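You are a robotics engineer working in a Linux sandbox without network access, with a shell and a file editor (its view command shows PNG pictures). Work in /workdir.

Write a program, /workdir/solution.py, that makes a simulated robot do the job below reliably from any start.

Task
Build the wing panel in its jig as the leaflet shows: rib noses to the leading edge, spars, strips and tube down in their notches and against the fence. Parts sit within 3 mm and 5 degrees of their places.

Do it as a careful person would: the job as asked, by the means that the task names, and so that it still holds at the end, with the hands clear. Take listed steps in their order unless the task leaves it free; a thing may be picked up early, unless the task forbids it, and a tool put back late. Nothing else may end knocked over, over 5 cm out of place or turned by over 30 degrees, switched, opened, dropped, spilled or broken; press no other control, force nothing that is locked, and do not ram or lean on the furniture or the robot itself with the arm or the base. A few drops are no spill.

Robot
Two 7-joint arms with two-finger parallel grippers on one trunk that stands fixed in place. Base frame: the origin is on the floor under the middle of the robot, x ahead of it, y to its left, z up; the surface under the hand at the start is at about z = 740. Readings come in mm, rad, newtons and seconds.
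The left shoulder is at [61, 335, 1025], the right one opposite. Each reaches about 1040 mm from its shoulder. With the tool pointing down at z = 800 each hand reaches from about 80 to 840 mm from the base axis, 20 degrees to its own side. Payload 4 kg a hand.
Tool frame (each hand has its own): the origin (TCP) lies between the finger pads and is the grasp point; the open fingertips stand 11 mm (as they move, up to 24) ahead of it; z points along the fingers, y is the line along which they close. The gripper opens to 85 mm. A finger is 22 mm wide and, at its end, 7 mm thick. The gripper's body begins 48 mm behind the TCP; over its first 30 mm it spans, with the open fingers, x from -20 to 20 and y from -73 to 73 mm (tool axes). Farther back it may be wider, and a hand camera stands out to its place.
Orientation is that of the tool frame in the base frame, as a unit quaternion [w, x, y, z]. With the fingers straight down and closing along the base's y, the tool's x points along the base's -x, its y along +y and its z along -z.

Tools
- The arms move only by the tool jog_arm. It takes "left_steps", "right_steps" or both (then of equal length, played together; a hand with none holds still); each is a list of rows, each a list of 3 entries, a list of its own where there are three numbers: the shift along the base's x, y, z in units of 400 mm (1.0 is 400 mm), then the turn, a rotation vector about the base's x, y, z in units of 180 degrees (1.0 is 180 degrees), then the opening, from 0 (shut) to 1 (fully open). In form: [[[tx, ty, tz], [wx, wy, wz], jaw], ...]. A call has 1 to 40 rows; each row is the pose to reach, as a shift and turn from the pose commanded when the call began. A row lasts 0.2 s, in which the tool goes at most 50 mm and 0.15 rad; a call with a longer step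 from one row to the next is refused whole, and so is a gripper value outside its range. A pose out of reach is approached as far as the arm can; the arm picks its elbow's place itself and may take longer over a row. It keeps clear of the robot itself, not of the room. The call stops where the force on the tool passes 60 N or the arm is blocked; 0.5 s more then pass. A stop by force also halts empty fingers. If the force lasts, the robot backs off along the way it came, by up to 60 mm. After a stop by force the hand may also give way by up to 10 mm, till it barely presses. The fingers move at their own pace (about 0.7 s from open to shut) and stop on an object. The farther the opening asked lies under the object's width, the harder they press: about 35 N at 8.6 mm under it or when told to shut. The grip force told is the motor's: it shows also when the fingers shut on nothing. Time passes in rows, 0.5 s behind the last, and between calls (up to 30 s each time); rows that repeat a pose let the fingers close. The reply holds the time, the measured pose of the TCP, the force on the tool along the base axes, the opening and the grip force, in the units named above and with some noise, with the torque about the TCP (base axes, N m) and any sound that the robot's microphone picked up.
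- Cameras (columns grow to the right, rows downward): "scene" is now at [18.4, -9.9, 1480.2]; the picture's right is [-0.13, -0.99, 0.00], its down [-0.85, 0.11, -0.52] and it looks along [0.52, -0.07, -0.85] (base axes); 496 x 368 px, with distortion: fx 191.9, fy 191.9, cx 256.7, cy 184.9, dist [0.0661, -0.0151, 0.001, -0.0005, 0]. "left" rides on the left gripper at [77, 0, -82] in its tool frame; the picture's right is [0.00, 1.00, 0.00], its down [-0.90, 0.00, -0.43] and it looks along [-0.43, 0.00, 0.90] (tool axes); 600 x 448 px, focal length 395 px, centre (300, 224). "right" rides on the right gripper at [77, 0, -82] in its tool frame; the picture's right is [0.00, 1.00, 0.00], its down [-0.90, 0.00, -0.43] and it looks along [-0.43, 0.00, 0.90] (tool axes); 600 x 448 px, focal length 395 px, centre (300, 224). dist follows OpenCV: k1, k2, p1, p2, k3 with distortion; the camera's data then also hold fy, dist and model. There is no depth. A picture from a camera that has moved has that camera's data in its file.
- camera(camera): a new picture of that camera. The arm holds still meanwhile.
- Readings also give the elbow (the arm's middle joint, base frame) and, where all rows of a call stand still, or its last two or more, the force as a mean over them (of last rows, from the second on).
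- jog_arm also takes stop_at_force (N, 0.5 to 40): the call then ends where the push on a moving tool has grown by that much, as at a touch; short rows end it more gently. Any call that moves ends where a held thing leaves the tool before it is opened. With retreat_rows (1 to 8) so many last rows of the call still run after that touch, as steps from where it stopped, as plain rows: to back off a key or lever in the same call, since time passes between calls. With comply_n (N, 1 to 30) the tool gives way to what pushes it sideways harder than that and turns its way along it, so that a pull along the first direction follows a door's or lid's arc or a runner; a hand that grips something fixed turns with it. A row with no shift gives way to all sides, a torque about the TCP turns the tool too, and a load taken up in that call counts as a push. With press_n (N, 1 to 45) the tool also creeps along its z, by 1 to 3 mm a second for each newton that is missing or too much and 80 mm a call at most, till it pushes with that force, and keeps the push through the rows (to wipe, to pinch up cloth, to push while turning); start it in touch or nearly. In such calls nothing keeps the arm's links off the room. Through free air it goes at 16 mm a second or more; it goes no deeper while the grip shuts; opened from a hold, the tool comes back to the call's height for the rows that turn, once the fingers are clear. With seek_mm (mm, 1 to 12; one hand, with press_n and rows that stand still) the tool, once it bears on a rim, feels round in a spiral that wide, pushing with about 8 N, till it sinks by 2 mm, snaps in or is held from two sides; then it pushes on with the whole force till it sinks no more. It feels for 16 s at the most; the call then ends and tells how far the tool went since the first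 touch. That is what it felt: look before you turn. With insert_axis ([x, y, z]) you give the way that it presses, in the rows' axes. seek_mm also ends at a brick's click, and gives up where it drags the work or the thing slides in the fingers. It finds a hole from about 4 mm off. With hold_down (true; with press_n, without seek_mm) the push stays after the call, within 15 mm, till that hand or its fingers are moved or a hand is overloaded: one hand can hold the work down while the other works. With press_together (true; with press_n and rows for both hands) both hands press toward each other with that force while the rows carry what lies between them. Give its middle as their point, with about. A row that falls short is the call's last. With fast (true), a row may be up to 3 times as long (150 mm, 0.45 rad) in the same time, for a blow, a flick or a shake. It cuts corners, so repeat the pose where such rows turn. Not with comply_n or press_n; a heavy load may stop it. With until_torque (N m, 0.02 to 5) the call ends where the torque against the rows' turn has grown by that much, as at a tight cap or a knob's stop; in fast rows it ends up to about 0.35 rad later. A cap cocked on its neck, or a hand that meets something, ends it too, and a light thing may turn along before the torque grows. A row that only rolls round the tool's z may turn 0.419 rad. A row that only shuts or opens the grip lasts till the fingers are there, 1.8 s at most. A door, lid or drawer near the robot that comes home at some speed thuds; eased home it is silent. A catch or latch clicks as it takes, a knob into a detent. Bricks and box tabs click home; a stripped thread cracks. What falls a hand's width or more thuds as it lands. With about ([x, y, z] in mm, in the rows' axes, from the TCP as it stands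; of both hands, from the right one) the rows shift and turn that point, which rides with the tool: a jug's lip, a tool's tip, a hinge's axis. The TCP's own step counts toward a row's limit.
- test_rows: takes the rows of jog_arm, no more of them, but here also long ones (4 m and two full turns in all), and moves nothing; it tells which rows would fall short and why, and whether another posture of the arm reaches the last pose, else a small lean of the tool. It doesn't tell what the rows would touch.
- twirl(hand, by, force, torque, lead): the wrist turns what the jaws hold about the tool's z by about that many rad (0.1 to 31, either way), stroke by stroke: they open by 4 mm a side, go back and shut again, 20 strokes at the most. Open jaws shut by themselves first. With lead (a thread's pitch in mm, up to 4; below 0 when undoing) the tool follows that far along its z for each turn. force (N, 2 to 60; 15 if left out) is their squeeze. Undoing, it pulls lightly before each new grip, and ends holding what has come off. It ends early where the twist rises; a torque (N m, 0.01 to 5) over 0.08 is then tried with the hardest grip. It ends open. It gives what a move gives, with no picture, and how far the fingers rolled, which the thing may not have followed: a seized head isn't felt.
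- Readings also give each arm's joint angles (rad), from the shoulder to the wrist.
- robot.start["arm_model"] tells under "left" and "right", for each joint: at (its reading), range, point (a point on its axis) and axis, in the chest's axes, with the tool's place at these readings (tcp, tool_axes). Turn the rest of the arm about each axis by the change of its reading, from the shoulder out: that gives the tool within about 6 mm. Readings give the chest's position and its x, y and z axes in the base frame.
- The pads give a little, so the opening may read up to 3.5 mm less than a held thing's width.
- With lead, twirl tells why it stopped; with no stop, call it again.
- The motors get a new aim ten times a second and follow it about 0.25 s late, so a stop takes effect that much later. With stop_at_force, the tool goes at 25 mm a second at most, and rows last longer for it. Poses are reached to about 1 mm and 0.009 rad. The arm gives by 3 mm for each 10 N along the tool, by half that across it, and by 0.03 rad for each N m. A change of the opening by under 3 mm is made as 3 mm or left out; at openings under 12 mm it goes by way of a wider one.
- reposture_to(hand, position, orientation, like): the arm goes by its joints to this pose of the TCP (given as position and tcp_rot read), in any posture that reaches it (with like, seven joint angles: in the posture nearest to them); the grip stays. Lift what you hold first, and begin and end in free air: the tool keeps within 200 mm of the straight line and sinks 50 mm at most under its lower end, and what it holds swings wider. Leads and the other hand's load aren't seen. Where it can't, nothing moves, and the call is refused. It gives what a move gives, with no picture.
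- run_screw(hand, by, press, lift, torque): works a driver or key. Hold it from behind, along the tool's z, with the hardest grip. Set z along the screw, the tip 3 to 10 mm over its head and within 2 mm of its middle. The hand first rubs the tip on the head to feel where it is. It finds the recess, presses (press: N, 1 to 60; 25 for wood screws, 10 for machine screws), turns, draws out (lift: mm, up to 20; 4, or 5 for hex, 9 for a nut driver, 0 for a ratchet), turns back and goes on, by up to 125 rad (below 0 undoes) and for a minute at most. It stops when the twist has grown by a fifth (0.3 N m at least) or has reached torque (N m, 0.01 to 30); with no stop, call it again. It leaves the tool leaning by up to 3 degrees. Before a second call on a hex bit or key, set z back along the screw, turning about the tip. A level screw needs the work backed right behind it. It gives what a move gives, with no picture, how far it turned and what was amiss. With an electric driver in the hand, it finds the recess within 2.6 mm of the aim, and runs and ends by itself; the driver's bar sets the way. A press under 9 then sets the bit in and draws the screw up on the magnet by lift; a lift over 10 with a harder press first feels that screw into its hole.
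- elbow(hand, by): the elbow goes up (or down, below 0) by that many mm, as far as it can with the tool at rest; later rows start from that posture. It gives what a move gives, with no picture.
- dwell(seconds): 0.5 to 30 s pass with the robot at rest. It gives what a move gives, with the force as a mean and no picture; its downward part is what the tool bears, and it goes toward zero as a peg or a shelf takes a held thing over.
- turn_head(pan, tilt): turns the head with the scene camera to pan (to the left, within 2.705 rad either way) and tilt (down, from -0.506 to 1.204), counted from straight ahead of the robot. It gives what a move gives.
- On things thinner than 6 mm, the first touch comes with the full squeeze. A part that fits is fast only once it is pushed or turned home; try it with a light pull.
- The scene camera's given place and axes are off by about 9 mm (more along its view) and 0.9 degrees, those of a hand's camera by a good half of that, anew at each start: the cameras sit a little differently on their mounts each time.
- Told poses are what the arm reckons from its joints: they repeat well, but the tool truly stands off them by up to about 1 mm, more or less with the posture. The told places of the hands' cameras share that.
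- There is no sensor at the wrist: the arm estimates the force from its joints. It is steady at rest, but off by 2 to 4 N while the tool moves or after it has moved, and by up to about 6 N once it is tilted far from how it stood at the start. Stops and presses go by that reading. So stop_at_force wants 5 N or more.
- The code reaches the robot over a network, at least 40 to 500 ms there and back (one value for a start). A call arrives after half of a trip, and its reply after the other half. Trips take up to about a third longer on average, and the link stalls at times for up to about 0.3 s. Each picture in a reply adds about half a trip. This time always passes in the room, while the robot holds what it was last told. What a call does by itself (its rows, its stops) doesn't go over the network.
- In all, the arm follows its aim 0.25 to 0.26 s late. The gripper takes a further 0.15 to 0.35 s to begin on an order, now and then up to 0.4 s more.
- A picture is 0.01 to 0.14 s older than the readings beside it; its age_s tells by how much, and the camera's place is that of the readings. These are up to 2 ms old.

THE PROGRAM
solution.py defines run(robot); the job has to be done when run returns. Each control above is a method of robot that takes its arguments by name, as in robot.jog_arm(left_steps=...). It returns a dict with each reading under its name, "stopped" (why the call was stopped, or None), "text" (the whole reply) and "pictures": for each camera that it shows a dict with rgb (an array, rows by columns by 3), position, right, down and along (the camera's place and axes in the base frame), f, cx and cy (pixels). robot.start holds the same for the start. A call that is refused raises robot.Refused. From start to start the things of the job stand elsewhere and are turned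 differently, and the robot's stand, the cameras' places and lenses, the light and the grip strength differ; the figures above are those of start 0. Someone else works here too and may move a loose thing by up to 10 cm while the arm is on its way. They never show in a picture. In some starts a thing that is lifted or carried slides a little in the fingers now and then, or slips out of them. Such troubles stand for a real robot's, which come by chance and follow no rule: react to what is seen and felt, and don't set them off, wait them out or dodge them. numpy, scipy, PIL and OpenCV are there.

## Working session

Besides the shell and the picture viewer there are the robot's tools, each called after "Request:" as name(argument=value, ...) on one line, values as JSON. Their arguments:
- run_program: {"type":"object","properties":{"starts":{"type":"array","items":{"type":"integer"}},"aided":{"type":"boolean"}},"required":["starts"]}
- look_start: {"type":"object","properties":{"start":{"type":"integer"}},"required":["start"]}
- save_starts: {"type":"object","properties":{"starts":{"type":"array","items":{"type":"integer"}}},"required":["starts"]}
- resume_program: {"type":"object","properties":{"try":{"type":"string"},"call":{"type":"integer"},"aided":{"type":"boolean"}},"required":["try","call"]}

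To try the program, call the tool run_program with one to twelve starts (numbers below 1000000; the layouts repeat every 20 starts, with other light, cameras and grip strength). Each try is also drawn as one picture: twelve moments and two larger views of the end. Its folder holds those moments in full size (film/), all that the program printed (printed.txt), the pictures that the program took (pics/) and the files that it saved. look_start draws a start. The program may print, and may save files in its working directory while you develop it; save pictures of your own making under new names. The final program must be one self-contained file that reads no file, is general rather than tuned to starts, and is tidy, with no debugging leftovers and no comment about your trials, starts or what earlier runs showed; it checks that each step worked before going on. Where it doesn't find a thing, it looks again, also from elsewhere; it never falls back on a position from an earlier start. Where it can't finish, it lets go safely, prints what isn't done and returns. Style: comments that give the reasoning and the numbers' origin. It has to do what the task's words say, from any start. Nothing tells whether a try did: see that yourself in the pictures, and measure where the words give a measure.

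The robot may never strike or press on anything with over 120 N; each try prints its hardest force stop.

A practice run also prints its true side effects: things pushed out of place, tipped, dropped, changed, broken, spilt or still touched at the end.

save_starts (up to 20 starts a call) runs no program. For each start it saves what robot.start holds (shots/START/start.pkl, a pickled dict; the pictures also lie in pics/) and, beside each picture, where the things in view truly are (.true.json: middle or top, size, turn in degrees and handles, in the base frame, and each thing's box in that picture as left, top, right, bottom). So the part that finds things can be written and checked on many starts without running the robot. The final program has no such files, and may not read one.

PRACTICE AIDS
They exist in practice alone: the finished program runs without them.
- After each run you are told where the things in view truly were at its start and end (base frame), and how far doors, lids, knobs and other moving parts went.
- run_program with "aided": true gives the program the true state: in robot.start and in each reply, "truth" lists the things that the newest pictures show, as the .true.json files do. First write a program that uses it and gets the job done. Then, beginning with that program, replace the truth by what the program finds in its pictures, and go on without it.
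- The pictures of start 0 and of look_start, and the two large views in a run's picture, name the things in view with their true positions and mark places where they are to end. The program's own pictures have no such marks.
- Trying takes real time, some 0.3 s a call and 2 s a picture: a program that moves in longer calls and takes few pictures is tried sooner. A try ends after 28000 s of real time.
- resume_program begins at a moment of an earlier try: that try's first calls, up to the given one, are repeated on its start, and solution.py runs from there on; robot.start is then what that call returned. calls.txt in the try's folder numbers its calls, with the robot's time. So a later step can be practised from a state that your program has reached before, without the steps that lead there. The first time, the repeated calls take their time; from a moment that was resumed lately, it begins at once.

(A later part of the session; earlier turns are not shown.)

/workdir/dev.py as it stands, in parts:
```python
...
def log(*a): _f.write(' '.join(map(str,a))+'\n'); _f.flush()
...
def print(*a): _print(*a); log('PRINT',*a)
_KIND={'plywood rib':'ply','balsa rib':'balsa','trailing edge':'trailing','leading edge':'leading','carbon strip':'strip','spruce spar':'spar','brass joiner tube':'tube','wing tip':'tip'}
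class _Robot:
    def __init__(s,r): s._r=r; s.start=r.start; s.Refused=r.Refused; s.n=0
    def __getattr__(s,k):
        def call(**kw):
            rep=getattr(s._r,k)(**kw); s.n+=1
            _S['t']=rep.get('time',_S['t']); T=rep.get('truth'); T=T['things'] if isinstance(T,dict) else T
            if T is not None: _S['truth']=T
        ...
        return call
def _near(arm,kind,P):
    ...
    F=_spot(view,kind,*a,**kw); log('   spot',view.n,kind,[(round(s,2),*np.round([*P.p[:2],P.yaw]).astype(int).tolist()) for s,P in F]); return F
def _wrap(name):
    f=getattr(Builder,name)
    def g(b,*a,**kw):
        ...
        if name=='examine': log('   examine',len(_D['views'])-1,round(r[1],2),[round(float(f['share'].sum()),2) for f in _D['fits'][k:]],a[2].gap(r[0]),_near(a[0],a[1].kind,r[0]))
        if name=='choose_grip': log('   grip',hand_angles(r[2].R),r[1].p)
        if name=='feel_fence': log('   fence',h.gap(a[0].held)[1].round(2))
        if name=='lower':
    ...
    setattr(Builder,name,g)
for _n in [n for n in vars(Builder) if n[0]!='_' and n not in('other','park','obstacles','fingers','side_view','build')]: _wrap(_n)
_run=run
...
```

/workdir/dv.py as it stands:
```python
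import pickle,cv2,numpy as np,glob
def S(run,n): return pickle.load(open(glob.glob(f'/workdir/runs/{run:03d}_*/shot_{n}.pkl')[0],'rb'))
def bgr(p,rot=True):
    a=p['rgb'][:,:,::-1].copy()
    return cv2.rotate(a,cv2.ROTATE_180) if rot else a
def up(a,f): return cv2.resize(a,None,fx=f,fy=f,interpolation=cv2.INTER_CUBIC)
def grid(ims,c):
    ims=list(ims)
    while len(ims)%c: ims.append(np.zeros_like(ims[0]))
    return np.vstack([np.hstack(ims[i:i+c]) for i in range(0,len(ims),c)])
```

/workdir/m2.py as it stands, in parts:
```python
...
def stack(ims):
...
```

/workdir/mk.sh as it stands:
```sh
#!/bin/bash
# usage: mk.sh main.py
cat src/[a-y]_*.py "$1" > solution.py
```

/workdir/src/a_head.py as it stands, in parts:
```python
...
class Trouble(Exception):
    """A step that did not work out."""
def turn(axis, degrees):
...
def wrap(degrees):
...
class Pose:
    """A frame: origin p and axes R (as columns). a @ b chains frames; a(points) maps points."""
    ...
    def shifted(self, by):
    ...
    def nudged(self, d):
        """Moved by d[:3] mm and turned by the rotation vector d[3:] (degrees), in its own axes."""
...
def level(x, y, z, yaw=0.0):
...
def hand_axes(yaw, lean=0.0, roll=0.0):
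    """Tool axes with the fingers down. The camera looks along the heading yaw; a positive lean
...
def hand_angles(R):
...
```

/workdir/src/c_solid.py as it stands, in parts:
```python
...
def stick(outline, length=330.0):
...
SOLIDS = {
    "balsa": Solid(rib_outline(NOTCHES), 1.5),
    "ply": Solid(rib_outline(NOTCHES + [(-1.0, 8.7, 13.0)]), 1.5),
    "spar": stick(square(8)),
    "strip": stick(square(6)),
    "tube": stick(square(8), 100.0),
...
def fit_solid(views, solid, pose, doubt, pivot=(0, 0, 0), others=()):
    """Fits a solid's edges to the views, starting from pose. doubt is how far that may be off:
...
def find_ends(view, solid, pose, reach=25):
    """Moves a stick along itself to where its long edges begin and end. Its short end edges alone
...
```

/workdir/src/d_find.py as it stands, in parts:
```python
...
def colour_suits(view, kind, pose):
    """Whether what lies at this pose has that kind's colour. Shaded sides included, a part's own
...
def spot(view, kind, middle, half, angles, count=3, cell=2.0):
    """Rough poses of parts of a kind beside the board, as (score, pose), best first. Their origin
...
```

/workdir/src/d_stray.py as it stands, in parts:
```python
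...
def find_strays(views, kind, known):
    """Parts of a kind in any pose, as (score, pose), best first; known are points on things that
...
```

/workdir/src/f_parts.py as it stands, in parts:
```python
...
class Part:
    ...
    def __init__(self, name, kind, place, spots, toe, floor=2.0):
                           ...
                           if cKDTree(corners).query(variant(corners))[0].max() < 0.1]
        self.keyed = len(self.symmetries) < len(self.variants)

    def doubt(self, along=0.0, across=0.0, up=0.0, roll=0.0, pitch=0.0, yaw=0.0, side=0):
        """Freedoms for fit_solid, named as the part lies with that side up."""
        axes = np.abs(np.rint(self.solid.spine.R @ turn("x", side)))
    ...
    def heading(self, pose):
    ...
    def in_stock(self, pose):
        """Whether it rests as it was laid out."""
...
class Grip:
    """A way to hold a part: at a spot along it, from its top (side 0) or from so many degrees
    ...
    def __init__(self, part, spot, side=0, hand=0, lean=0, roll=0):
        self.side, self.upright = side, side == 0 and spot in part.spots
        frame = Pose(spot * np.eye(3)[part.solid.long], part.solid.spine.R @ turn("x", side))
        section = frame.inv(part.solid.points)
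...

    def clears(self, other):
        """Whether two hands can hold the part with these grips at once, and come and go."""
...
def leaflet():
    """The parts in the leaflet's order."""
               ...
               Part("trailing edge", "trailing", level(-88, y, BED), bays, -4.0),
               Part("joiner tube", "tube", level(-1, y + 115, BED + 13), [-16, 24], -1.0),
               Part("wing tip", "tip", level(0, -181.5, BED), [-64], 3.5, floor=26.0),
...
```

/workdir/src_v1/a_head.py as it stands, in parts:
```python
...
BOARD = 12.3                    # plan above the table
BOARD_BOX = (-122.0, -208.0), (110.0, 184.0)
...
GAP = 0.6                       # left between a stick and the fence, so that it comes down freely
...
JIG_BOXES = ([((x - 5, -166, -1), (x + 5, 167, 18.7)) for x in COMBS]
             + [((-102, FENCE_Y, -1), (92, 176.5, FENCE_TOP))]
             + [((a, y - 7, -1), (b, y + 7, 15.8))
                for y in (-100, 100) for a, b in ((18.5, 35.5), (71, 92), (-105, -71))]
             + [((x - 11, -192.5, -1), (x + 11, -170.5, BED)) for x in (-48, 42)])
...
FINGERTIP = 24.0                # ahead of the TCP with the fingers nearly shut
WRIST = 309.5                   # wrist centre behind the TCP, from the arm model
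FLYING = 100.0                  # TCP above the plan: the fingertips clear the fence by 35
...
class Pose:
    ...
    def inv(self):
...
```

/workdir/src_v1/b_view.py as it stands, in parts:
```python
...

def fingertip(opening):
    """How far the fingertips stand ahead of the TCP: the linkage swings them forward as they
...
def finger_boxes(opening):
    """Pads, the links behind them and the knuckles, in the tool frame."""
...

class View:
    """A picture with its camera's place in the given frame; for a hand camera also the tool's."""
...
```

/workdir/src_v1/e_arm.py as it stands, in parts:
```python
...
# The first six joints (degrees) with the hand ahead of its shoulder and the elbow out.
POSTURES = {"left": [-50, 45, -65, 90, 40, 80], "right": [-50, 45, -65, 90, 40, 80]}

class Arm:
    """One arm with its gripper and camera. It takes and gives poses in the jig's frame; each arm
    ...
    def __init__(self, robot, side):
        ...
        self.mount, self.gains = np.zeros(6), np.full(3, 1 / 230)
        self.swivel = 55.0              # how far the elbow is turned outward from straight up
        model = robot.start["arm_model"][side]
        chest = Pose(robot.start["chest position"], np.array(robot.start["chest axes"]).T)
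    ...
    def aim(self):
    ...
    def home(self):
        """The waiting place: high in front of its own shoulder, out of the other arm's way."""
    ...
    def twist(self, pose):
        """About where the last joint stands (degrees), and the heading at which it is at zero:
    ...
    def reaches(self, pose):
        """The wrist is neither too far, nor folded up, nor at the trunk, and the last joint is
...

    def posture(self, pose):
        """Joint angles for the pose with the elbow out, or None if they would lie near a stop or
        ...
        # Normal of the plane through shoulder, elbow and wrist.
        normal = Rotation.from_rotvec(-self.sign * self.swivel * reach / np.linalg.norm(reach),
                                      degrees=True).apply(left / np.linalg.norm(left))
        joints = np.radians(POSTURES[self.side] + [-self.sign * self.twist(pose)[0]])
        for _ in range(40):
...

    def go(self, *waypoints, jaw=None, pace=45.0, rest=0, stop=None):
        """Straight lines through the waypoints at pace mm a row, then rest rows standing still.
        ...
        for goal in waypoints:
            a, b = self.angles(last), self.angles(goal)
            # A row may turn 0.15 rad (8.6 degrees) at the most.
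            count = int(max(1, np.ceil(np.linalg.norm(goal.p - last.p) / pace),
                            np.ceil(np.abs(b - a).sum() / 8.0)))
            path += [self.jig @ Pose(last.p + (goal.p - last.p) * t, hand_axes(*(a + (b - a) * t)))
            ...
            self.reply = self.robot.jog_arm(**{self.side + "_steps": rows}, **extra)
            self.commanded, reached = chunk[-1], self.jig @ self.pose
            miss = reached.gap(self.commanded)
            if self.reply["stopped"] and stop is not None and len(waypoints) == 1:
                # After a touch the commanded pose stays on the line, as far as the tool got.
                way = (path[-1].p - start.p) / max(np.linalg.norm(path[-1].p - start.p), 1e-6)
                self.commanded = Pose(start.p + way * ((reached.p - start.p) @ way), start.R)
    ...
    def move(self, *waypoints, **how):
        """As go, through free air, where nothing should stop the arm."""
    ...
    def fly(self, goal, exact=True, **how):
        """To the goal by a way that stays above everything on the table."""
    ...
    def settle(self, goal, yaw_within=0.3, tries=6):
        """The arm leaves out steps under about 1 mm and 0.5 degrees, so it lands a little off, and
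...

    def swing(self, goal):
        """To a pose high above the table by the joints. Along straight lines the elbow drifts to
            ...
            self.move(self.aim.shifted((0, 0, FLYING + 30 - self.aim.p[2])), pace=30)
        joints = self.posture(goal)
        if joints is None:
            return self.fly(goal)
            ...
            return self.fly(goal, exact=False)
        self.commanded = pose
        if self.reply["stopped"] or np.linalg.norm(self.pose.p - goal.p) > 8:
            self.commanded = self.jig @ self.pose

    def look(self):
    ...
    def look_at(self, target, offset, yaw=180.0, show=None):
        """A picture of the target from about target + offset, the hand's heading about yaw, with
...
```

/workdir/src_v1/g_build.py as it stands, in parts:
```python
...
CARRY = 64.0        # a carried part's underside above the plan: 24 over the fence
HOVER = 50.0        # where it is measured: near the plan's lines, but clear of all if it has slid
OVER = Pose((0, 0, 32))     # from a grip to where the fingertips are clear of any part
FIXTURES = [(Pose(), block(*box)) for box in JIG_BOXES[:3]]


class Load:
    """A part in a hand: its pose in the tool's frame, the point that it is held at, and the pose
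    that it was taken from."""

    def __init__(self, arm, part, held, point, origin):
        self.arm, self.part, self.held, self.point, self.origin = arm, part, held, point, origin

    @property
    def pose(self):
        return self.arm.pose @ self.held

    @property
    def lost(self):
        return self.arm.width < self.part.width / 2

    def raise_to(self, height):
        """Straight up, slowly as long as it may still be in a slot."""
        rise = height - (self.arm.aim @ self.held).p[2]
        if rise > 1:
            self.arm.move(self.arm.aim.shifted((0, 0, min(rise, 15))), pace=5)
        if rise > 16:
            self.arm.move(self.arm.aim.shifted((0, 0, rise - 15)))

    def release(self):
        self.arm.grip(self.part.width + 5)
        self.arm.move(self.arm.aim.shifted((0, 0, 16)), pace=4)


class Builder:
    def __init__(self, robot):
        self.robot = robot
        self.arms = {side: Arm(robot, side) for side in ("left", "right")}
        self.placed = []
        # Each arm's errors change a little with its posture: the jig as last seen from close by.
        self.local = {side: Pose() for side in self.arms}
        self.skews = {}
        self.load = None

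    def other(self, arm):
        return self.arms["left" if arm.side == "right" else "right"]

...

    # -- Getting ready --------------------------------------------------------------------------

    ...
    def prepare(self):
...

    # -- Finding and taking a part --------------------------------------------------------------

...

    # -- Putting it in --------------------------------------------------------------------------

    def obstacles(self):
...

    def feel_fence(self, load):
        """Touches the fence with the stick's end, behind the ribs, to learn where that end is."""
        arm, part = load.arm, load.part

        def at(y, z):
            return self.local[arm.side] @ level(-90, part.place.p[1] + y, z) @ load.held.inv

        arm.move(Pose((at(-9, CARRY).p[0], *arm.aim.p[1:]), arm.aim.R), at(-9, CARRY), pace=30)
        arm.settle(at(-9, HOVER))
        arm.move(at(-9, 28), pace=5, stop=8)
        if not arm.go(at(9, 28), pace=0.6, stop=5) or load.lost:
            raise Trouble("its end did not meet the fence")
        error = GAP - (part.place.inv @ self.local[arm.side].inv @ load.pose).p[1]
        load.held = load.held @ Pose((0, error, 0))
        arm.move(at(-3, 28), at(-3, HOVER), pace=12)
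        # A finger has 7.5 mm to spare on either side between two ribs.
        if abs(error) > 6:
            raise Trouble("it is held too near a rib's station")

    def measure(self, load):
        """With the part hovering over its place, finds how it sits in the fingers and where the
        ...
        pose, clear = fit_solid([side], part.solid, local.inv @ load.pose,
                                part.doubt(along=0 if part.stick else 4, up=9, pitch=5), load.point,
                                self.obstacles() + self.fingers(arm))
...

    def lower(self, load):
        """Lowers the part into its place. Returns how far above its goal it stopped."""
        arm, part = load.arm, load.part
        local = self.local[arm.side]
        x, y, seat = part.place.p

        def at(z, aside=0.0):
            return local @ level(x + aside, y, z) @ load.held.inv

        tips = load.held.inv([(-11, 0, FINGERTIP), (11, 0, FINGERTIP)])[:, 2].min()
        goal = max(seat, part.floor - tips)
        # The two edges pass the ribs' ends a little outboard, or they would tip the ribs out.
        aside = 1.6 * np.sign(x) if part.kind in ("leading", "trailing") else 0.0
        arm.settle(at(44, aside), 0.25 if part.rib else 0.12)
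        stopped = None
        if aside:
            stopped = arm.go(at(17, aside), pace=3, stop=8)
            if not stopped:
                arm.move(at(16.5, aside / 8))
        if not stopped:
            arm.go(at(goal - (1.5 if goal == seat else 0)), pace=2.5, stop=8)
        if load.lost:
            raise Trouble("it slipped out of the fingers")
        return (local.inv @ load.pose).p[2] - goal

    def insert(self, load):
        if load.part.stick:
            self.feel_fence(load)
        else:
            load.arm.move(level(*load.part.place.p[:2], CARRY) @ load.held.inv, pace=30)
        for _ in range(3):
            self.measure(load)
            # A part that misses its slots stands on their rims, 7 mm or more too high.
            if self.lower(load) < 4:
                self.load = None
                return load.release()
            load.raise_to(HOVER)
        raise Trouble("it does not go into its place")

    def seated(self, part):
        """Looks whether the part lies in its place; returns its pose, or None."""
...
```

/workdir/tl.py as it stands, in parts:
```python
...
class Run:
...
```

```bash
cd /workdir && python - <<'E'
def sub(f,a,b,n=1):
    s=open(f).read(); assert s.count(a)>=1,(f,a); open(f,'w').write(s.replace(a,b) if n==0 else s.replace(a,b,n))
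sub('src/f_parts.py','[-16, 24], -1.0)','[-16, 24], 1.2)')
sub('src/f_parts.py','''        self.keyed = len(self.symmetries) < len(self.variants)
''','''        self.keyed = len(self.symmetries) < len(self.variants)
        # Spots that will do for lifting it or handing it over.
        self.holds = np.array([0, 1, -1, 2, -2, 3, -3]) / 4 * self.solid.box[1][self.solid.long]
''')
sub('src/f_parts.py','''        self.side, self.upright = side, side == 0 and spot in part.spots
''','''        self.side = side
        self.final = side == 0 and spot in part.spots       # it can be put in with this grip
''')
sub('src/b_view.py','''def fingertip(opening):''','''def inside(points, boxes, margin=0.0):
    """Whether any of the points lies in one of the boxes."""
    return any(((points > np.subtract(low, margin)) & (points < np.add(high, margin))).all(1).any()
               for low, high in boxes)


def fingertip(opening):''')
sub('src/b_view.py','''class View:''','''def hand_boxes(opening):
    """The fingers, the gripper's body up to the wrist, and the camera."""
    return finger_boxes(opening) + [((-45, -50, -WRIST), (45, 50, -70)),
                                    ((20, -45, -125), (100, 45, -72))]


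def hand_points(opening):
    """Points that fill the hand's boxes, about 10 mm apart."""
    grids = [np.meshgrid(*[np.linspace(a, b, int((b - a) / 12) + 2) for a, b in zip(*box)])
             for box in hand_boxes(opening)]
    return np.concatenate([np.stack(grid, -1).reshape(-1, 3) for grid in grids])


class View:''')
f='src/e_arm.py'
sub(f,'''POSTURES = {"left": [-50, 45, -65, 90, 40, 80], "right": [-50, 45, -65, 90, 40, 80]}''','''POSTURE = [-50, 45, -65, 90, 40, 80]
SWIVEL = 55.0       # how far the elbow is usually turned outward from straight up''')
sub(f,'''        self.swivel = 55.0              # how far the elbow is turned outward from straight up
''','''        self.load = None
''')
sub(f,'def posture(self, pose):','def posture(self, pose, swivel=SWIVEL):')
sub(f,'self.sign * self.swivel *','self.sign * swivel *')
sub(f,'POSTURES[self.side] +','POSTURE +')
sub(f,'''            a, b = self.angles(last), self.angles(goal)
''','''            a, b = self.angles(last), self.angles(goal)
            if np.abs(wrap(b - a)).max() < 20:
                b = a + wrap(b - a)
''')
sub(f,'''            self.commanded, reached = chunk[-1], self.jig @ self.pose
''','''            self.commanded, reached = chunk[-1], self.jig @ self.pose
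            self.mind_load()
''')
sub(f,'''    def go(self, *waypoints''','''    def mind_load(self):
        if self.load and self.width < self.load.grip.width / 2:
            self.commanded = self.jig @ self.pose
            raise Trouble("it slipped out of the fingers")

    def go(self, *waypoints''')
sub(f,'def swing(self, goal):','def swing(self, goal, swivel=SWIVEL):')
sub(f,'''        joints = self.posture(goal)
''','''        joints = self.posture(goal, swivel)
''')
sub(f,'''        self.commanded = pose
        if self.reply''','''        self.commanded = pose
        self.mind_load()
        if self.reply''')
s=open('src/g_build.py').read()
head=s[:s.index('class Load:')]
ready=s[s.index('    # -- Getting ready'):s.index('    # -- Finding and taking')]
putin=s[s.index('    # -- Putting it in'):s.index('    def feel_fence')]
measure=s[s.index('    def measure'):s.index('    def lower')]
head=head.replace('OVER = Pose((0, 0, 32))     # from a grip to where the fingertips are clear of any part\n','')
open('src/g_build.py','w').write(head+'''class Load:
    """A part in a hand: the grip, its pose in the tool's frame, and the pose it was taken from."""

    def __init__(self, arm, part, grip, held, origin):
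        self.arm, self.part, self.grip, self.held, self.origin = arm, part, grip, held, origin

    @property
    def pose(self):
        return self.arm.pose @ self.held

    @property
    def ready(self):
        return self.grip.final and self.arm.side == self.part.stock.side

    def raise_to(self, height):
        """Straight up till its lowest corner is that high; slowly while it may be in a slot."""
        rise = height - (self.arm.aim @ self.held)(self.part.solid.corners)[:, 2].min()
        if rise > 1:
            self.arm.move(self.arm.aim.shifted((0, 0, min(rise, 15))), pace=5)
        if rise > 16:
            self.arm.move(self.arm.aim.shifted((0, 0, rise - 15)))

    def release(self):
        up, self.arm.load = self.pose.R @ self.grip.up, None
        self.arm.grip(self.grip.width + 5)
        self.arm.move(self.arm.aim.shifted(16 * up), pace=4)


class Builder:
    def __init__(self, robot):
        self.robot = robot
        self.arms = {side: Arm(robot, side) for side in ("left", "right")}
        self.placed = []
        # Each arm's errors change a little with its posture: the jig as last seen from close by.
        self.local = {side: Pose() for side in self.arms}
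        self.skews = {}
        self.tried = []     # where the fingers have gone for the part in hand

    def other(self, arm):
        return self.arms["left" if arm.side == "right" else "right"]

    def park(self, arm):
        if np.linalg.norm(arm.aim.p - arm.home.p) > 20:
            arm.swing(arm.home)

'''+ready+'''    # -- Finding a part -------------------------------------------------------------------------

    def look_across(self, arm, part, pose, offset):
        """A picture with the part lying from left to right in it, from the offset (ahead, to the
        left and up, as the camera faces)."""
        yaw = min((part.heading(pose) + way for way in (90, -90)),
                  key=lambda yaw: abs(arm.twist(Pose(pose.p, hand_axes(yaw)))[0]))
        return arm.look_at(pose(part.solid.spine.p), turn("z", yaw) @ offset, yaw,
                           pose(part.solid.corners))

    def examine(self, arm, part, rough):
        """The exact pose, from a close look, and how clearly it shows (0 to 2)."""
        view = self.look_across(arm, part, rough, (-110, 0, 235))
        fits = []
        for about in (0, 180) if part.keyed and part.kind != "tip" else (0,):
            # A rib that was jolted stays leaning in its slot.
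            for lean in (0, -12, 12) if part.rib else (0,):
                pose = rough @ Pose(R=turn("z", about) @ turn("x", lean))
                doubt = part.doubt(along=0 if part.stick else 16, across=7, yaw=3.5)
                pose, clear = fit_solid([view], part.solid, pose, doubt)
                if part.stick:
                    pose, clear = fit_solid([view], part.solid, find_ends(view, part.solid, pose),
                                            part.doubt(along=3, across=2, yaw=0.5))
                # Without its ends, the tube could be a stretch of any stick.
                endless = part.kind == "tube" and clear[1] < 0.5
                fits.append((pose, clear.sum() - 0.15 * (lean != 0) - endless))
        pose, score = max(fits, key=lambda fit: fit[1])
        return pose, score * colour_suits(view, part.kind, pose)

    def locate(self, arm, part):
        """Looks over the stock from one place after another, at last for parts in any turn. A true
        part shows at 0.9 or more and other things at under 0.7; poor light lowers both."""
        stock = part.stock
        for n, shift in enumerate([(0, 0), (0, 130), (0, -130), (-110, 0), (110, 0)]):
            view = arm.look_at(stock.middle + (*shift, 0), np.array([-90.0, 0, 480]))
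            angles = stock.angles if n < 3 else np.arange(0, 180 * (1 + (part.kind == "tip")), 1.5)
            for score, rough in spot(view, part.kind, stock.middle, stock.half, angles):
                if score > 0.2:
                    pose, score = self.examine(arm, part, rough)
                    if score > 0.85 - 0.04 * n:
                        return pose
        return None

    def hunt(self, arm, part, near):
        """Looks for a part that may lie anyhow about the pose near: from four sides, and then once
        more round what it found."""
        known = np.concatenate([np.zeros((0, 3))] + [done.place(done.solid.points)
                                                     for done in self.placed if done is not part])
        pose = (level(*near(part.solid.spine.p)[:2], 15, part.heading(near))
                @ part.solid.spine.inv)
        for distance, least in ((340, 0.35), (290 if part.stick else 240, 0.4)):
            views = [self.look_across(arm, part, pose, distance * np.array(way)) for way in
                     ((-0.5, 0, 0.87), (-0.1, 0.4, 0.91), (0.35, 0, 0.94), (-0.1, -0.4, 0.91))]
            # One that is out of place goes first, for it may lie on the others.
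            found = [(score + 0.2 * (not part.in_stock(stray)), stray)
                     for score, stray in find_strays(views, part.kind, known) if score > least]
            if not found:
                return None
            pose = max(found, key=lambda stray: stray[0])[1]
        # A stick's outline says little about its roll; the edges within it say more.
        fits = [fit_solid(views, part.solid, pose @ variant, part.doubt(3, 2, 2, 8, 1, 1),
                          part.solid.spine.p, self.obstacles())
                for variant in part.variants[:8 if part.kind == "leading" else 1]]
        return max(fits, key=lambda fit: fit[1][0])[0]

    def find(self, part, near):
        """The part's pose. near is where it was last, if it has been touched or has fallen."""
        arm = self.arms[part.stock.side]
        self.park(self.other(arm))
        pose = (near and self.hunt(arm, part, near)) or self.locate(arm, part)
        # At last all along the way from its stock to the jig.
        for share in np.linspace(0, 1, 4):
            pose = pose or self.hunt(arm, part, Pose(part.stock.middle * (1 - share)))
        if pose is None:
            raise Trouble("it is not to be found")
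        return pose

    # -- Taking it ------------------------------------------------------------------------------

    def free(self, tool, opening):
        """Whether the hand at this pose is clear of the table, the jig and what is built."""
        points, (low, high) = tool(hand_points(opening)), BOARD_BOX
        if points[:, 2].min() < -BOARD or inside(points, JIG_BOXES + [((*low, -20), (*high, 0))]):
            return False
        return not any(inside(tool.inv(done.place(done.solid.points)), hand_boxes(opening))
                       for done in self.placed)

    def fits_place(self, part, grip):
        """Whether the part's own arm can put it in with this grip."""
        arm = self.arms[part.stock.side]
        return grip.final and all(arm.reaches(part.place.shifted((0, 0, up)) @ grip.tool)
                                  for up in (0, CARRY - part.place.p[2]))

    def choose_grip(self, part, pose):
        """The arm, the part's pose (one that is alike from several sides may count any way round)
        and the grip: as upright as reach and neighbours allow, and where it has not failed."""
        options = []
        for turned in (pose @ same for same in part.symmetries):
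            for side in (0, 90, -90, 180):
                _, across, up = ((turned @ part.solid.spine).R @ turn("x", side))[2]
                if up < 0.55:
                    continue
                # The hand follows a roll by up to 25 degrees; the pads square up the rest.
                roll = np.degrees(np.arctan2(across, up))
                roll = -(roll - np.clip(roll, -25, 25))
                for n, spot_ in enumerate([*part.spots, *part.holds] if side == 0 else part.holds):
                    point = turned(Grip(part, spot_, side).point)
                    cost = 12 * n + 2 * abs(roll) + 100 * (side != 0 or spot_ not in part.spots)
                    cost += 40 * sum(np.linalg.norm(point - old) < 12 for old in self.tried)
                    options += [(cost + abs(lean) + hand / 9, turned, (spot_, side, hand, lean, roll))
                                for hand in (0, 180) for lean in range(-44, 45, 2)]
        own = self.arms[part.stock.side]
        # The other hand has to pass it on, but a part on its side has to be passed on anyway.
        options = [(cost + (0 if arm is own else 150 if how[1] == 0 else -30), arm, turned, how)
                   for cost, turned, how in options for arm in self.arms.values()]
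        for _, arm, turned, how in sorted(options, key=lambda option: option[0]):
            grip = Grip(part, *how)
            tool = turned @ grip.tool
            if (arm.reaches(tool) and arm.reaches(tool.shifted((0, 0, CARRY - turned.p[2])))
                    and (arm is not own or not grip.final or self.fits_place(part, grip))
                    and self.free(turned @ grip.tool.shifted(grip.spare * grip.up), grip.opening - 4)):
                return arm, turned, grip
        raise Trouble("the fingers cannot get at it")

    def last_look(self, arm, part, pose, grip):
        """From over the grip, where the part really is, and how clearly it shows there."""
        arm.settle(pose @ grip.over)
        view = arm.look()
        doubt = part.doubt(along=0 if part.stick else 3, across=5, yaw=1.5, side=grip.side)
        fits = [fit_solid([view], part.solid, pose, doubt, grip.point)]
        # The leading edge's round side shows best from straight above.
        if part.kind == "leading" and grip.side == 0:
            fits.append(fit_solid([view], part.solid, fits[0][0] @ part.variants[1], doubt))
            if fits[1][1][0] > max(fits[0][1][0] + 0.1, 0.5):
                return fits[1][0], 0.0
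        return fits[0][0], fits[0][1][0]

    def clasp(self, arm, part, pose, grip):
        """Goes from over the grip onto the part and shuts the fingers on it."""
        arm.settle(pose @ grip.over, 0.5)
        goal = pose @ grip.tool
        if arm.go(goal, pace=5, stop=8) and np.linalg.norm(arm.pose.p - goal.p) > grip.spare:
            raise Trouble("the fingers met something on the way down")
        arm.grip(0)
        if not -min(2.5, grip.width / 2) < arm.width - grip.width < 1.2:
            raise Trouble(f"the fingers shut to {arm.width:.1f} mm, not {grip.width:.1f}")
        # The pads have centred the part and turned it parallel to themselves.
        held = arm.pose.inv @ pose @ Pose(grip.point)
        across = held.R @ part.solid.spine.R @ turn("x", grip.side)[:, 1]
        square_up = Rotation.align_vectors([(0, np.sign(across[1]), 0)], [across])[0].as_matrix()
        held = Pose(held.p * (1, 0, 1), square_up @ held.R) @ Pose(-grip.point)
        arm.load = Load(arm, part, grip, held, pose)
        return arm.load

    def pick(self, part, pose):
        for _ in range(2):
            arm, pose, grip = self.choose_grip(part, pose)
            self.park(self.other(arm))
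            if arm.side != part.stock.side:
                arm.swing((pose @ grip.over).shifted((0, 0, FLYING)))
            arm.fly(pose @ grip.over, jaw=grip.opening)
            # Someone may have moved it meanwhile.
            pose, clear = self.last_look(arm, part, pose, grip)
            if clear > 0.4:
                self.tried.append(pose(grip.point))
                load = self.clasp(arm, part, pose, grip)
                load.raise_to(CARRY)
                return load
        raise Trouble("it no longer lies where it was")

    def meeting(self, load, grip):
        """A pose of the part above the jig at which both hands have their grips, and the swivel
        of each elbow for it; None if there is none."""
        tools = {load.arm.side: load.held.inv, self.other(load.arm).side: grip.tool}
        left, right = (tools[side]((0, 0, -WRIST)) for side in ("left", "right"))
        middle = (load.grip.point + grip.point) / 2
        # Each wrist goes to its own side, and both above the part.
        axes = Rotation.align_vectors([left - right, (left + right) / 2 - middle + grip.up],
                                      [(0, 1, 0), (0, 0, 1)], [np.inf, 1])[0].as_matrix()
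        where = load.arm.jig.inv((470, 0, load.arm.jig.p[2] + 200))
        for yaw, pitch in sorted(((yaw, pitch) for yaw in range(-40, 41, 20)
                                  for pitch in range(-180, 180, 15)), key=np.linalg.norm):
            pose = Pose(where, turn("yz", (pitch, yaw))) @ Pose(middle, axes).inv
            swivels = {side: next((swivel for swivel in (SWIVEL, 30, 5, 80) if all(
                self.arms[side].posture(pose @ tool @ Pose((0, 0, -back)), swivel) is not None
                for back in (0, 100))), None) for side, tool in tools.items()}
            if None not in swivels.values() and pose(load.part.solid.corners)[:, 2].min() > 90:
                return pose, swivels
        return None

    def plan_hand_over(self, load):
        """The other hand's grip and their meeting. The part's own hand takes it as it goes in; the
        other hand takes it so that the own hand can do that next."""
        part = load.part
        finals = [Grip(part, spot_, 0, hand, lean) for spot_ in part.spots for hand in (0, 180)
                  for lean in sorted(range(-40, 41, 10), key=abs)]
        finals = [grip for grip in finals if self.fits_place(part, grip)]
        giving_back = load.arm.side != part.stock.side
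        between = (Grip(part, spot_, 0, hand, lean) for lean in (60, -60, 30, -30)
                   for spot_ in part.holds for hand in (0, 180))
        for grip in finals if giving_back else between:
            if grip.clears(load.grip) and (giving_back or any(f.clears(grip) for f in finals)):
                meeting = self.meeting(load, grip)
                if meeting:
                    return grip, *meeting
        raise Trouble("the hands cannot pass it between them")

    def hand_over(self, load):
        """Passes the part to the other hand, to right it after a fall."""
        giver, taker, part = load.arm, self.other(load.arm), load.part
        grip, pose, swivels = self.plan_hand_over(load)
        taker.grip(grip.opening + 6)
        taker.swing(pose @ grip.away, swivels[taker.side])
        load.raise_to(FLYING + 30)
        giver.swing(pose @ load.held.inv @ Pose((0, 0, -80)), swivels[giver.side])
        giver.move(pose @ load.held.inv, pace=20)
        try:
            taker.move(load.pose @ grip.over, pace=10, stop=8)
            seen, clear = self.last_look(taker, part, load.pose, grip)
            taken = self.clasp(taker, part, seen if clear > 0.4 else load.pose, grip)
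        except Trouble:
            taker.grip(grip.opening)
            taker.go(pose @ grip.over, pose @ grip.away, pace=10)
            self.park(taker)
            raise
        taken.origin = load.origin
        load.release()
        giver.move(taken.pose @ load.grip.over, taken.pose @ load.grip.away, pace=15)
        self.park(giver)
        if taken.ready:
            taker.swing(level(-40, part.place.p[1], FLYING + 30) @ taken.held.inv)
        return taken

    def put_back(self, load):
        """Sets the part down where it came from, tilting the hand by 25 degrees at the most."""
        arm = load.arm
        goal = load.origin @ load.held.inv
        if goal.R[2, 2] > -0.7:
            yaw, lean, roll = hand_angles(arm.aim.R)
            axes = hand_axes(yaw, *np.clip((lean, roll), -25, 25))
            goal = Pose(load.origin(load.part.solid.spine.p) - axes @ load.held(load.grip.point), axes)
        load.raise_to(CARRY)
        arm.move(goal.shifted((0, 0, CARRY + 10 - load.origin.p[2])), pace=30)
        arm.settle(goal.shifted((0, 0, 30)))
        arm.go(goal.shifted((0, 0, -1)), pace=3, stop=8)

    def let_go(self):
        """Frees the hands after some trouble. Returns where a part left them, if one did."""
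        left_at = None
        for arm in self.arms.values():
            if arm.load:
                try:
                    arm.mind_load()
                    self.put_back(arm.load)
                except Trouble:
                    pass
                left_at, arm.load = arm.load.pose, None
            if arm.jaw == 0:
                arm.grip(arm.width + 5)
            if arm.aim.p[2] < FLYING:
                arm.go(arm.aim.shifted((0, 0, FLYING - arm.aim.p[2])), pace=10)
        return left_at

'''+putin+'''    def feel_fence(self, load):
        """Touches the fence with the stick's end, behind the ribs, to learn where that end is."""
        arm, part = load.arm, load.part

        def at(y, z):
            return self.local[arm.side] @ level(-90, part.place.p[1] + y, z) @ load.held.inv

        arm.move(Pose((at(-9, CARRY).p[0], *arm.aim.p[1:]), arm.aim.R), at(-9, CARRY), pace=30)
        arm.settle(at(-9, HOVER))
        arm.move(at(-9, 28), pace=5, stop=8)
        if not arm.go(at(9, 28), pace=0.6, stop=5):
            raise Trouble("its end did not meet the fence")
        error = GAP - (part.place.inv @ self.local[arm.side].inv @ load.pose).p[1]
        load.held = load.held @ Pose((0, error, 0))
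        arm.move(at(-3, 28), at(-3, HOVER), pace=12)
        # A finger has 7.5 mm to spare on either side between two ribs.
        if abs(error) > 6:
            raise Trouble("it is held too near a rib's station")

'''+measure.replace('load.point','load.grip.point')+'''    def lower(self, load):
        """Lowers the part into its place. Returns how far above its goal it stopped."""
        arm, part = load.arm, load.part
        local = self.local[arm.side]
        x, y, seat = part.place.p

        def at(z, aside=0.0):
            return local @ level(x + aside, y, z) @ load.held.inv

        tips = load.held.inv([(-11, 0, FINGERTIP), (11, 0, FINGERTIP)])[:, 2].min()
        # The two edges pass the ribs' ends a little outboard, or they would tip the ribs out.
        aside = 1.6 * np.sign(x) if part.kind in ("leading", "trailing") else 0.0
        arm.settle(at(44, aside), 0.25 if part.rib else 0.12)
        stopped = None
        if aside:
            stopped = arm.go(at(17, aside), pace=3, stop=8)
            if not stopped:
                arm.move(at(16.5, aside / 8))
        # Go on till it is felt to sit, even if that is deeper than the pictures said.
        if not stopped:
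            arm.go(at(max(seat - 10, part.floor - tips)), pace=2.5, stop=8)
        return (local.inv @ load.pose).p[2] - max(seat, part.floor - tips)

    def insert(self, load):
        if load.part.stick:
            self.feel_fence(load)
        else:
            load.arm.move(level(*load.part.place.p[:2], CARRY) @ load.held.inv, pace=30)
        for _ in range(3):
            self.measure(load)
            # A part that misses its slots stands on their rims, 7 mm or more too high.
            if self.lower(load) < 4:
                return load.release()
            load.raise_to(HOVER)
        raise Trouble("it does not go into its place")

    def seated(self, part):
        """Whether a look from the side shows the part down in its place."""
        arm = self.arms["right"]
        self.park(self.other(arm))
        view = self.side_view(arm, part, part.place.p[2])
        pose, clear = fit_solid([view], part.solid, part.place,
                                part.doubt(along=4, up=9, pitch=3), others=self.obstacles())
        return clear[0] > 0.4 and part.distance(pose, part.place) < 2.5

    # -- The whole job --------------------------------------------------------------------------

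    def install(self, part):
        near, self.tried = None, []
        for _ in range(8):
            try:
                near = self.find(part, near)
                # The first look may have been a poor one, or it may have fallen into its place.
                if part.distance(near, part.place) < 2.5:
                    return
                load = self.pick(part, near)
                while not load.ready:
                    load = self.hand_over(load)
                self.insert(load)
                if self.seated(part):
                    return
                near = part.place
            except (Trouble, self.robot.Refused) as trouble:
                print(f"{part.name}: {trouble}")
                near = self.let_go() or near
        raise Trouble(f"the {part.name} could not be put in")

    def build(self):
        self.prepare()
        for part in leaflet():
            self.install(part)
            self.placed.append(part)


def run(robot):
    builder = Builder(robot)
    try:
        builder.build()
    except (Trouble, robot.Refused) as trouble:
        missing = [part.name for part in leaflet()[len(builder.placed):]]
        print(f"Stopped: {trouble}. Not done: {', '.join(missing)}.")
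    for arm in builder.arms.values():
        builder.park(arm)
''')
E
cat > t39.py <<'E'
from tl import *
class R: pass
rb=R(); rb.start=pickle.load(open('shots/0/start.pkl','rb'))
b=Builder(rb)
for jig in ((560,0),(680,-110),(455,97)):
  for a in b.arms.values(): a.jig=level(*jig,752.3)
  for name,pose in (('rib 9',level(-20,-380,3,10)),('rib 9',level(0,-250,-10.8,10)@Pose(R=turn('x',90))),('rib 5',level(0,-250,-10.8,10)@Pose(R=turn('x',-90))),('rib 5',level(0,-250,-10.8,10)@Pose(R=turn('x',-38))),('leading edge',level(0,300,6,95)@Pose(R=turn('y',-90))),('trailing edge',level(-50,0,50,5)@Pose(R=turn('y',180))),('wing tip',level(-190,-200,0,50)@Pose(R=turn('x',180))),('top spar',level(-50,0,50,5)@Pose(R=turn('y',100)))):
    p=PARTS[name]; t=time.time()
    try:
        arm,P,g=b.choose_grip(p,pose); L=Load(arm,p,g,g.tool.inv,P); out=f"{name} {arm.side} s{g.side} {g.point.round()} w{g.width:.1f} {hand_angles((P@g.tool).R).round()}"
        while not L.ready:
            g,M,sw=b.plan_hand_over(L); arm=b.other(arm); out+=f"\n     -> {arm.side} {g.point.round()} {hand_angles(g.tool.R).round()} giver {hand_angles((M@L.held.inv).R).round()} taker {hand_angles((M@g.tool).R).round()} {list(sw.values())}"
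            L=Load(arm,p,g,g.tool.inv,P)
    except Trouble as e: out=f'{name} {e}'
    print(out,round(time.time()-t,1))
E
python t39.py
```

```text
rib 9 right s0 [13.  0. 23.] w3.0 [-170.   -0.    0.] 0.0
rib 9 right s90 [ 0.  4. 14.] w27.4 [-170.    0.    0.]
     -> left [38. -0. 28.] [180.  60.   0.] giver [-53. -35.  25.] taker [ -1.   0. -48.] [55.0, 55.0]
     -> right [-12.   0.  25.] [180. -10.   0.] giver [-90.  38.   0.] taker [-90. -32.   0.] [55.0, 55.0] 0.1
rib 5 left s-90 [-0. -8. 14.] w27.4 [-170.  -20.    0.]
     -> right [38. -0. 25.] [180.  10.   0.] giver [ 10.  -7. -47.] taker [17. 14. 45.] [55.0, 30] 0.0
rib 5 right s0 [13.  0. 23.] w3.0 [-170.   -0.   25.] 0.0
leading edge right s90 [ 6. -0.  7.] w14.0 [-175.  -28.    0.]
     -> left [  0. -60.   9.] [90. -0.  0.] giver [-6. -0. 48.] taker [-27.  18. -39.] [55.0, 30] 0.1
trailing edge right s180 [ 0. -0.  1.] w25.0 [95. 14. -0.]
     -> left [ 0. 60.  5.] [90. -0.  0.] giver [ -3. -45.  88.] taker [ 17. -44. -78.] [30, 30] 0.4
wing tip left s180 [-0. -1.  4.] w32.3 [-130.   -0.    0.]
     -> right [-64.   1.  12.] [180.  -0.   0.] giver [ -68.  -84. -158.] taker [-68. -84.  22.] [55.0, 55.0] 0.0
top spar left s0 [ 0. 20.  6.] w8.0 [95. -0. 10.] 0.0
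rib 9 right s0 [13.  0. 23.] w3.0 [-170.   -0.    0.] 0.0
rib 9 right s90 [ 0.  4. 14.] w27.4 [-170.    0.    0.]
     -> left [38. -0. 28.] [180.  60.   0.] giver [-53. -35.  25.] taker [ -1.   0. -48.] [55.0, 55.0]
     -> right [-12.   0.  25.] [180. -10.   0.] giver [-90.  38.   0.] taker [-90. -32.   0.] [55.0, 55.0] 0.1
rib 5 right s-90 [-0. -4. 14.] w27.4 [-170.   -0.    0.]
     -> left [38. -0. 28.] [180.  60.   0.] giver [-127.  -35.  -25.] taker [-179.    0.   48.] [55.0, 55.0]
     -> right [-12.   0.  25.] [180. -10.   0.] giver [-90.  38.   0.] taker [-90. -32.   0.] [55.0, 55.0] 0.1
rib 5 right s0 [13.  0. 23.] w3.0 [-170.   -0.   25.] 0.0
leading edge the hands cannot pass it between them 0.0
trailing edge right s180 [ 0. -0.  3.] w25.0 [95. -0. -0.]
     -> left [ 0. 60.  5.] [90. -0.  0.] giver [  7. -45.  95.] taker [  7. -45. -85.] [30, 30] 0.4
wing tip right s180 [-0. -1.  4.] w32.3 [-130.   -0.    0.]
     -> left [44. -1. 18.] [180.  60.   0.] giver [-90. -57.  -0.] taker [ 90. -63.   0.] [55.0, 55.0]
     -> right [-64.   1.  12.] [180.  -0.   0.] giver [-90.  38.  -0.] taker [-90. -22.  -0.] [55.0, 55.0] 0.0
top spar left s0 [ 0. 20. 10.] w8.0 [ 99. -24.  11.] 0.0
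rib 9 right s0 [13.  0. 23.] w3.0 [-170.   -0.    0.] 0.0
rib 9 left s90 [ 0.  4. 14.] w27.4 [-170.    0.    0.]
     -> right [38. -0. 26.] [180.  20.   0.] giver [161. -13.  42.] taker [176.   0. -47.] [55.0, 55.0] 0.0
rib 5 left s-90 [-0. -4. 14.] w27.4 [-170.   -0.    0.]
     -> right [38. -0. 26.] [180.  20.   0.] giver [ 19. -13. -42.] taker [ 4.  0. 47.] [55.0, 55.0] 0.0
rib 5 right s0 [13.  0. 23.] w3.0 [-170.   -0.   25.] 0.0
leading edge left s90 [ 2. -0.  7.] w14.0 [-175.    0.    0.]
     -> right [ 0. 41. 14.] [-90.  60.   0.] giver [-133.   26.   38.] taker [ 2. 15. 48.] [55.0, 55.0]
     -> left [  0. -20.   9.] [90. -0.  0.] giver [90. 35.  0.] taker [-90.  25.  -0.] [55.0, 55.0] 0.1
trailing edge right s180 [ 0. -0.  3.] w25.0 [-85.  -0.   0.]
     -> left [ 0. 60.  5.] [90. -0.  0.] giver [-173.   45.  -95.] taker [  7. -45. -85.] [55.0, 30] 0.4
wing tip left s180 [-0. -1.  4.] w32.3 [-130.    2.    0.]
     -> right [-64.   1.  12.] [180.  -0.   0.] giver [ -90.  -85. -180.] taker [-90. -83.   0.] [55.0, 55.0] 0.0
top spar left s0 [ 0. 20.  6.] w8.0 [95. -0. 10.] 0.0
```

```bash
cd /workdir && cat > ed.py <<'E'
def sub(f,a,b,n=1):
    f=f if '.' in f else __import__('glob').glob(f'/workdir/src/{f}*.py')[0]
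    s=open(f).read(); assert s.count(a)>=1,(f,a); open(f,'w').write(s.replace(a,b) if n==0 else s.replace(a,b,n))
E
python - <<'E'
from ed import sub
sub('g_','range(-40, 41, 10), key=abs','range(-44, 45, 4), key=abs')
sub('g_','''        taker.grip(grip.opening + 6)
        taker.swing(pose @ grip.away, swivels[taker.side])
        load.raise_to(FLYING + 30)
        giver.swing(pose @ load.held.inv @ Pose((0, 0, -80)), swivels[giver.side])
''','''        load.raise_to(FLYING + 30)
        giver.swing(pose @ load.held.inv @ Pose((0, 0, -80)), swivels[giver.side])
        taker.grip(grip.opening + 6)
        taker.swing(pose @ grip.away, swivels[taker.side])
''')
sub('e_','''            a, b = self.angles(last), self.angles(goal)
            if np.abs(wrap(b - a)).max() < 20:
                b = a + wrap(b - a)
            # A row may turn 0.15 rad (8.6 degrees) at the most.
            count = int(max(1, np.ceil(np.linalg.norm(goal.p - last.p) / pace),
                            np.ceil(np.abs(b - a).sum() / 8.0)))
            path += [self.jig @ Pose(last.p + (goal.p - last.p) * t, hand_axes(*(a + (b - a) * t)))
                     for t in np.arange(1, count + 1) / count]
            last = goal
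''','''            path += [self.jig @ pose for pose in self.line(last, goal, pace)]
            last = goal
''')
sub('e_','''    def mind_load(self):''','''    def line(self, start, goal, pace):
        """The rows' poses from start to goal. A row may turn 0.15 rad (8.6 degrees) at the most;
        a large turn goes the way round that the last joint allows."""
        gap, a, b = start.gap(goal), self.angles(start), self.angles(goal)
        small = np.linalg.norm(gap[3:]) < 20
        turning = np.linalg.norm(gap[3:]) if small else np.abs(b - a).sum()
        count = int(np.ceil(max(1, np.linalg.norm(gap[:3]) / pace, turning / 8)))
        return [start.nudged(gap * t) if small else
                Pose(start.p + (goal.p - start.p) * t, hand_axes(*(a + (b - a) * t)))
                for t in np.arange(1, count + 1) / count]

    def mind_load(self):''')
sub('e_','''                way = (path[-1].p - start.p) / max(np.linalg.norm(path[-1].p - start.p), 1e-6)''','''                way = (path[-1].p - start.p) / max(np.linalg.norm(path[-1].p - start.p), 1e-6)''')
# dev logging
sub('dev.py','''        if name=='choose_grip': log('   grip',hand_angles(r[2].R),r[1].p)
''','''        if name=='choose_grip': log('   grip',r[0].side,'side',r[2].side,hand_angles((r[1]@r[2].tool).R).round(),r[2].point.round())
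        if name=='hunt': log('   HUNT',b.robot.n,None if r is None else (_show(r),_near(a[0],a[1].kind,r)))
        if name=='plan_hand_over': log('   PLAN',b.robot.n,r[0].point.round(),hand_angles((r[1]@a[0].held.inv).R).round(),hand_angles((r[1]@r[0].tool).R).round(),r[2])
        if name=='clasp': log('   clasp',b.robot.n,a[0].width,(a[2]@a[3].tool).gap(a[0].pose)[:3].round(1),a[0].reply[a[0].side+'_contact_force'])
        if name=='seated' and not r: log('   UNSEATED')
''')
sub('dev.py','''def _wrap(name):''','''def _show(P): return np.round([*P.p,*Rotation.from_matrix(P.R).as_euler('ZYX',degrees=True)]).astype(int).tolist()
_fs=find_strays
def find_strays(views,kind,known):
    t=time.process_time(); F=_fs(views,kind,known)
    _D.setdefault('hunts',[]).append(dict(views=[v.n for v in views],kind=kind,known=known,found=[(s,P.p,P.R) for s,P in F],part=_S['part']))
    log('   strays',views[0].n,round(time.process_time()-t),[(round(s,2),_show(P)) for s,P in F[:3]]); return F
def _wrap(name):''')
sub('dev.py',"'side_view','build')","'side_view','build','look_across','free','fits_place','meeting')")
sub('dev.py',"            rep=getattr(s._r,k)(**kw); s.n+=1\n","            rep=_call(s._r,k,kw); s.n+=1\n")
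sub('dev.py',"class _Robot:","def _call(r,k,kw): return getattr(r,k)(**kw)\nclass _Robot:")
E
cat > drop.py <<'E'

# ---- development: open the fingers once for each part on its way, to practise the recovery ----
_rng=np.random.default_rng(int(time.time())); _DROP={'done':set()}
DROPS=None
def _call(r,k,kw):
    part=_S['part']
    if k=='jog_arm' and _S['step'] in('insert','feel_fence') and part not in _DROP['done'] and (DROPS is None or part in DROPS):
        _DROP['done'].add(part); key=[q for q in kw if q.endswith('_steps')][0]; rows=kw[key]; n=int(_rng.integers(1,len(rows)+1))
        rows=[list(x) for x in rows[:n]]; rows[-1][2]=0.6
        r.jog_arm(**{key:rows}); rep=r.jog_arm(**{key:[[[0,0,0],[0,0,0],0.0]]*2}); log('  DROP',n,len(kw[key]))
        return dict(rep,stopped='dropped for practice')
    return getattr(r,k)(**kw)
_install=Builder.install
def install(b,part):
    try: _install(b,part)
    except Trouble as e: log('GIVEUP',part.name)
Builder.install=install
E
python t39.py | grep -c cannot; cat dev.py drop.py > devdrop.py; ./mk.sh devdrop.py; python -c "import solution"; cat > t40.py <<'E'
from tl import *
r=Run('018_start31')
for n,v in enumerate(r.views):
    if v['part'] in('rib 7','rib 8','rib 9','rib 6') and v['step'] in('examine','locate'): print(n,v['part'],v['step'],end='; ')
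E
python t40.py; grep PRINT runs/018_start31/log.txt
```

```text
1
47 rib 6 locate; 48 rib 6 examine; 53 rib 7 locate; 54 rib 7 examine; 59 rib 8 locate; 60 rib 8 examine; 65 rib 9 locate; 66 rib 9 examine; 67 rib 9 examine; 68 rib 9 examine; 69 rib 9 locate; 70 rib 9 examine; 71 rib 9 examine; 72 rib 9 examine; 73 rib 9 locate; 74 rib 9 examine; 75 rib 9 examine; 76 rib 9 examine; 77 rib 9 locate; 78 rib 9 examine; 79 rib 9 locate; 80 rib 9 examine; 81 rib 9 examine; 82 rib 9 examine; 83 rib 9 locate; 84 rib 9 locate; 85 rib 9 examine; 86 rib 9 locate; 87 rib 9 examine; 88 rib 9 locate; 89 rib 9 locate; 90 rib 9 examine; 91 rib 9 examine; 92 rib 9 examine; PRINT rib 4: the right arm did not get there: stopped in row 1 (right hand): the held thing left the tool; the commanded pose is now the measured one
PRINT rib 9: it lies out of reach
PRINT rib 9: it is not to be found
```

```bash
cd /workdir && python t39.py | grep cannot; cat > t40.py <<'E'
from tl import *
r=Run('018_start31')
for ns in ([53,54,66,67],[65,66,67,70]):
    V=[r.v(n) for n in ns]; t=time.time(); F=find_strays(V,'balsa',np.zeros((0,3))); print(time.time()-t)
    for s,P in F[:6]: print(round(s,2),P.p.round(),Rotation.from_matrix(P.R).as_euler('ZYX',degrees=True).round())
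print([(Pose(*r.views[65]['jig']).inv(t['centre']).round(),t['tilt']) for t in r.views[65]['truth'] if t['name']=='balsa rib' and t['tilt']>5])
cv2.imwrite('v/a.png',grid([draw(v,SOLIDS['balsa'],F[0][1]) for v in V],2))
E
python t40.py
```

```text
leading edge the hands cannot pass it between them 0.0
15.975955486297607
0.42 [ 135. -652.  -11.] [-90.   1.  24.]
0.4 [-252. -456.    2.] [ 87. -11.  17.]
0.4 [ 135. -592.  -12.] [ 90.   1. -25.]
0.39 [-134. -465.  -12.] [-0.  0. 82.]
0.39 [-250. -657.   10.] [  89.   -5. -168.]
0.38 [ 113. -688.   33.] [ -88.    3. -147.]
16.533754587173462
0.48 [  24. -203.   -8.] [180.  -2.   7.]
0.45 [-228. -571.  -12.] [-90.   1.  85.]
0.43 [-228. -351.  -13.] [-90.  -0.  74.]
0.42 [-255. -453.   -9.] [-89.  -4. -17.]
0.41 [ 136. -611.  -13.] [ 89.   1. -25.]
0.4 [  11. -201.    4.] [ 0.  1. -5.]
[(array([  17., -403.,   13.]), 90)]
```

Request:
run_program(starts=[40], aided=true)

```text
start 40: the program ran to its end; ended at 43 s after 13 calls; force stops 0; side effects: none; picture: runs/019_start40/film.png
truly, at the start (base frame, mm): plywood rib middle [519.0, -417.0, 769.0], turned -99.0 degrees; plywood rib middle [540.0, -281.0, 769.0], turned -99.0 degrees; plywood rib middle [529.0, -349.0, 769.0], turned -99.0 degrees; balsa rib middle [543.0, -258.0, 769.0], turned -99.0 degrees; balsa rib middle [536.0, -304.0, 769.0], turned -99.0 degrees; balsa rib middle [533.0, -326.0, 769.0], turned -99.0 degrees; balsa rib middle [526.0, -372.0, 769.0], turned -99.0 degrees; balsa rib middle [523.0, -394.0, 769.0], turned -99.0 degrees; balsa rib middle [516.0, -440.0, 769.0], turned -99.0 degrees; trailing edge middle [565.0, 375.0, 756.0], turned 0.0 degrees; leading edge middle [566.0, 333.0, 759.0], turned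 0.0 degrees; carbon strip middle [566.0, 301.0, 755.0], turned 0.0 degrees; spruce spar middle [566.0, 272.0, 756.0], turned 0.0 degrees; carbon strip middle [566.0, 243.0, 755.0], turned 0.0 degrees; spruce spar middle [566.0, 214.0, 756.0], turned 0.0 degrees; brass joiner tube middle [318.0, 36.0, 744.0], turned 83.0 degrees
truly, at the end (base frame, mm): plywood rib middle [519.0, -417.0, 769.0], turned -99.0 degrees; plywood rib middle [540.0, -281.0, 769.0], turned -99.0 degrees; plywood rib middle [529.0, -349.0, 769.0], turned -99.0 degrees; balsa rib middle [543.0, -258.0, 769.0], turned -99.0 degrees; balsa rib middle [536.0, -304.0, 769.0], turned -99.0 degrees; balsa rib middle [533.0, -326.0, 769.0], turned -99.0 degrees; balsa rib middle [526.0, -372.0, 769.0], turned -99.0 degrees; balsa rib middle [523.0, -394.0, 769.0], turned -99.0 degrees; balsa rib middle [516.0, -440.0, 769.0], turned -99.0 degrees; trailing edge middle [565.0, 375.0, 756.0], turned 0.0 degrees; leading edge middle [566.0, 333.0, 759.0], turned 0.0 degrees; carbon strip middle [566.0, 301.0, 755.0], turned 0.0 degrees; spruce spar middle [566.0, 272.0, 756.0], turned 0.0 degrees; carbon strip middle [566.0, 243.0, 755.0], turned 0.0 degrees; spruce spar middle [566.0, 214.0, 756.0], turned 0.0 degrees; brass joiner tube middle [318.0, 36.0, 744.0], turned 83.0 degrees
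Stopped: the left hand cannot get a view of that place. Not done: lower spar, rib 1, rib 2, rib 3, rib 4, rib 5, rib 6, rib 7, rib 8, rib 9, leading edge, trailing edge, joiner tube, wing tip, top spar, front strip, rear strip.
```

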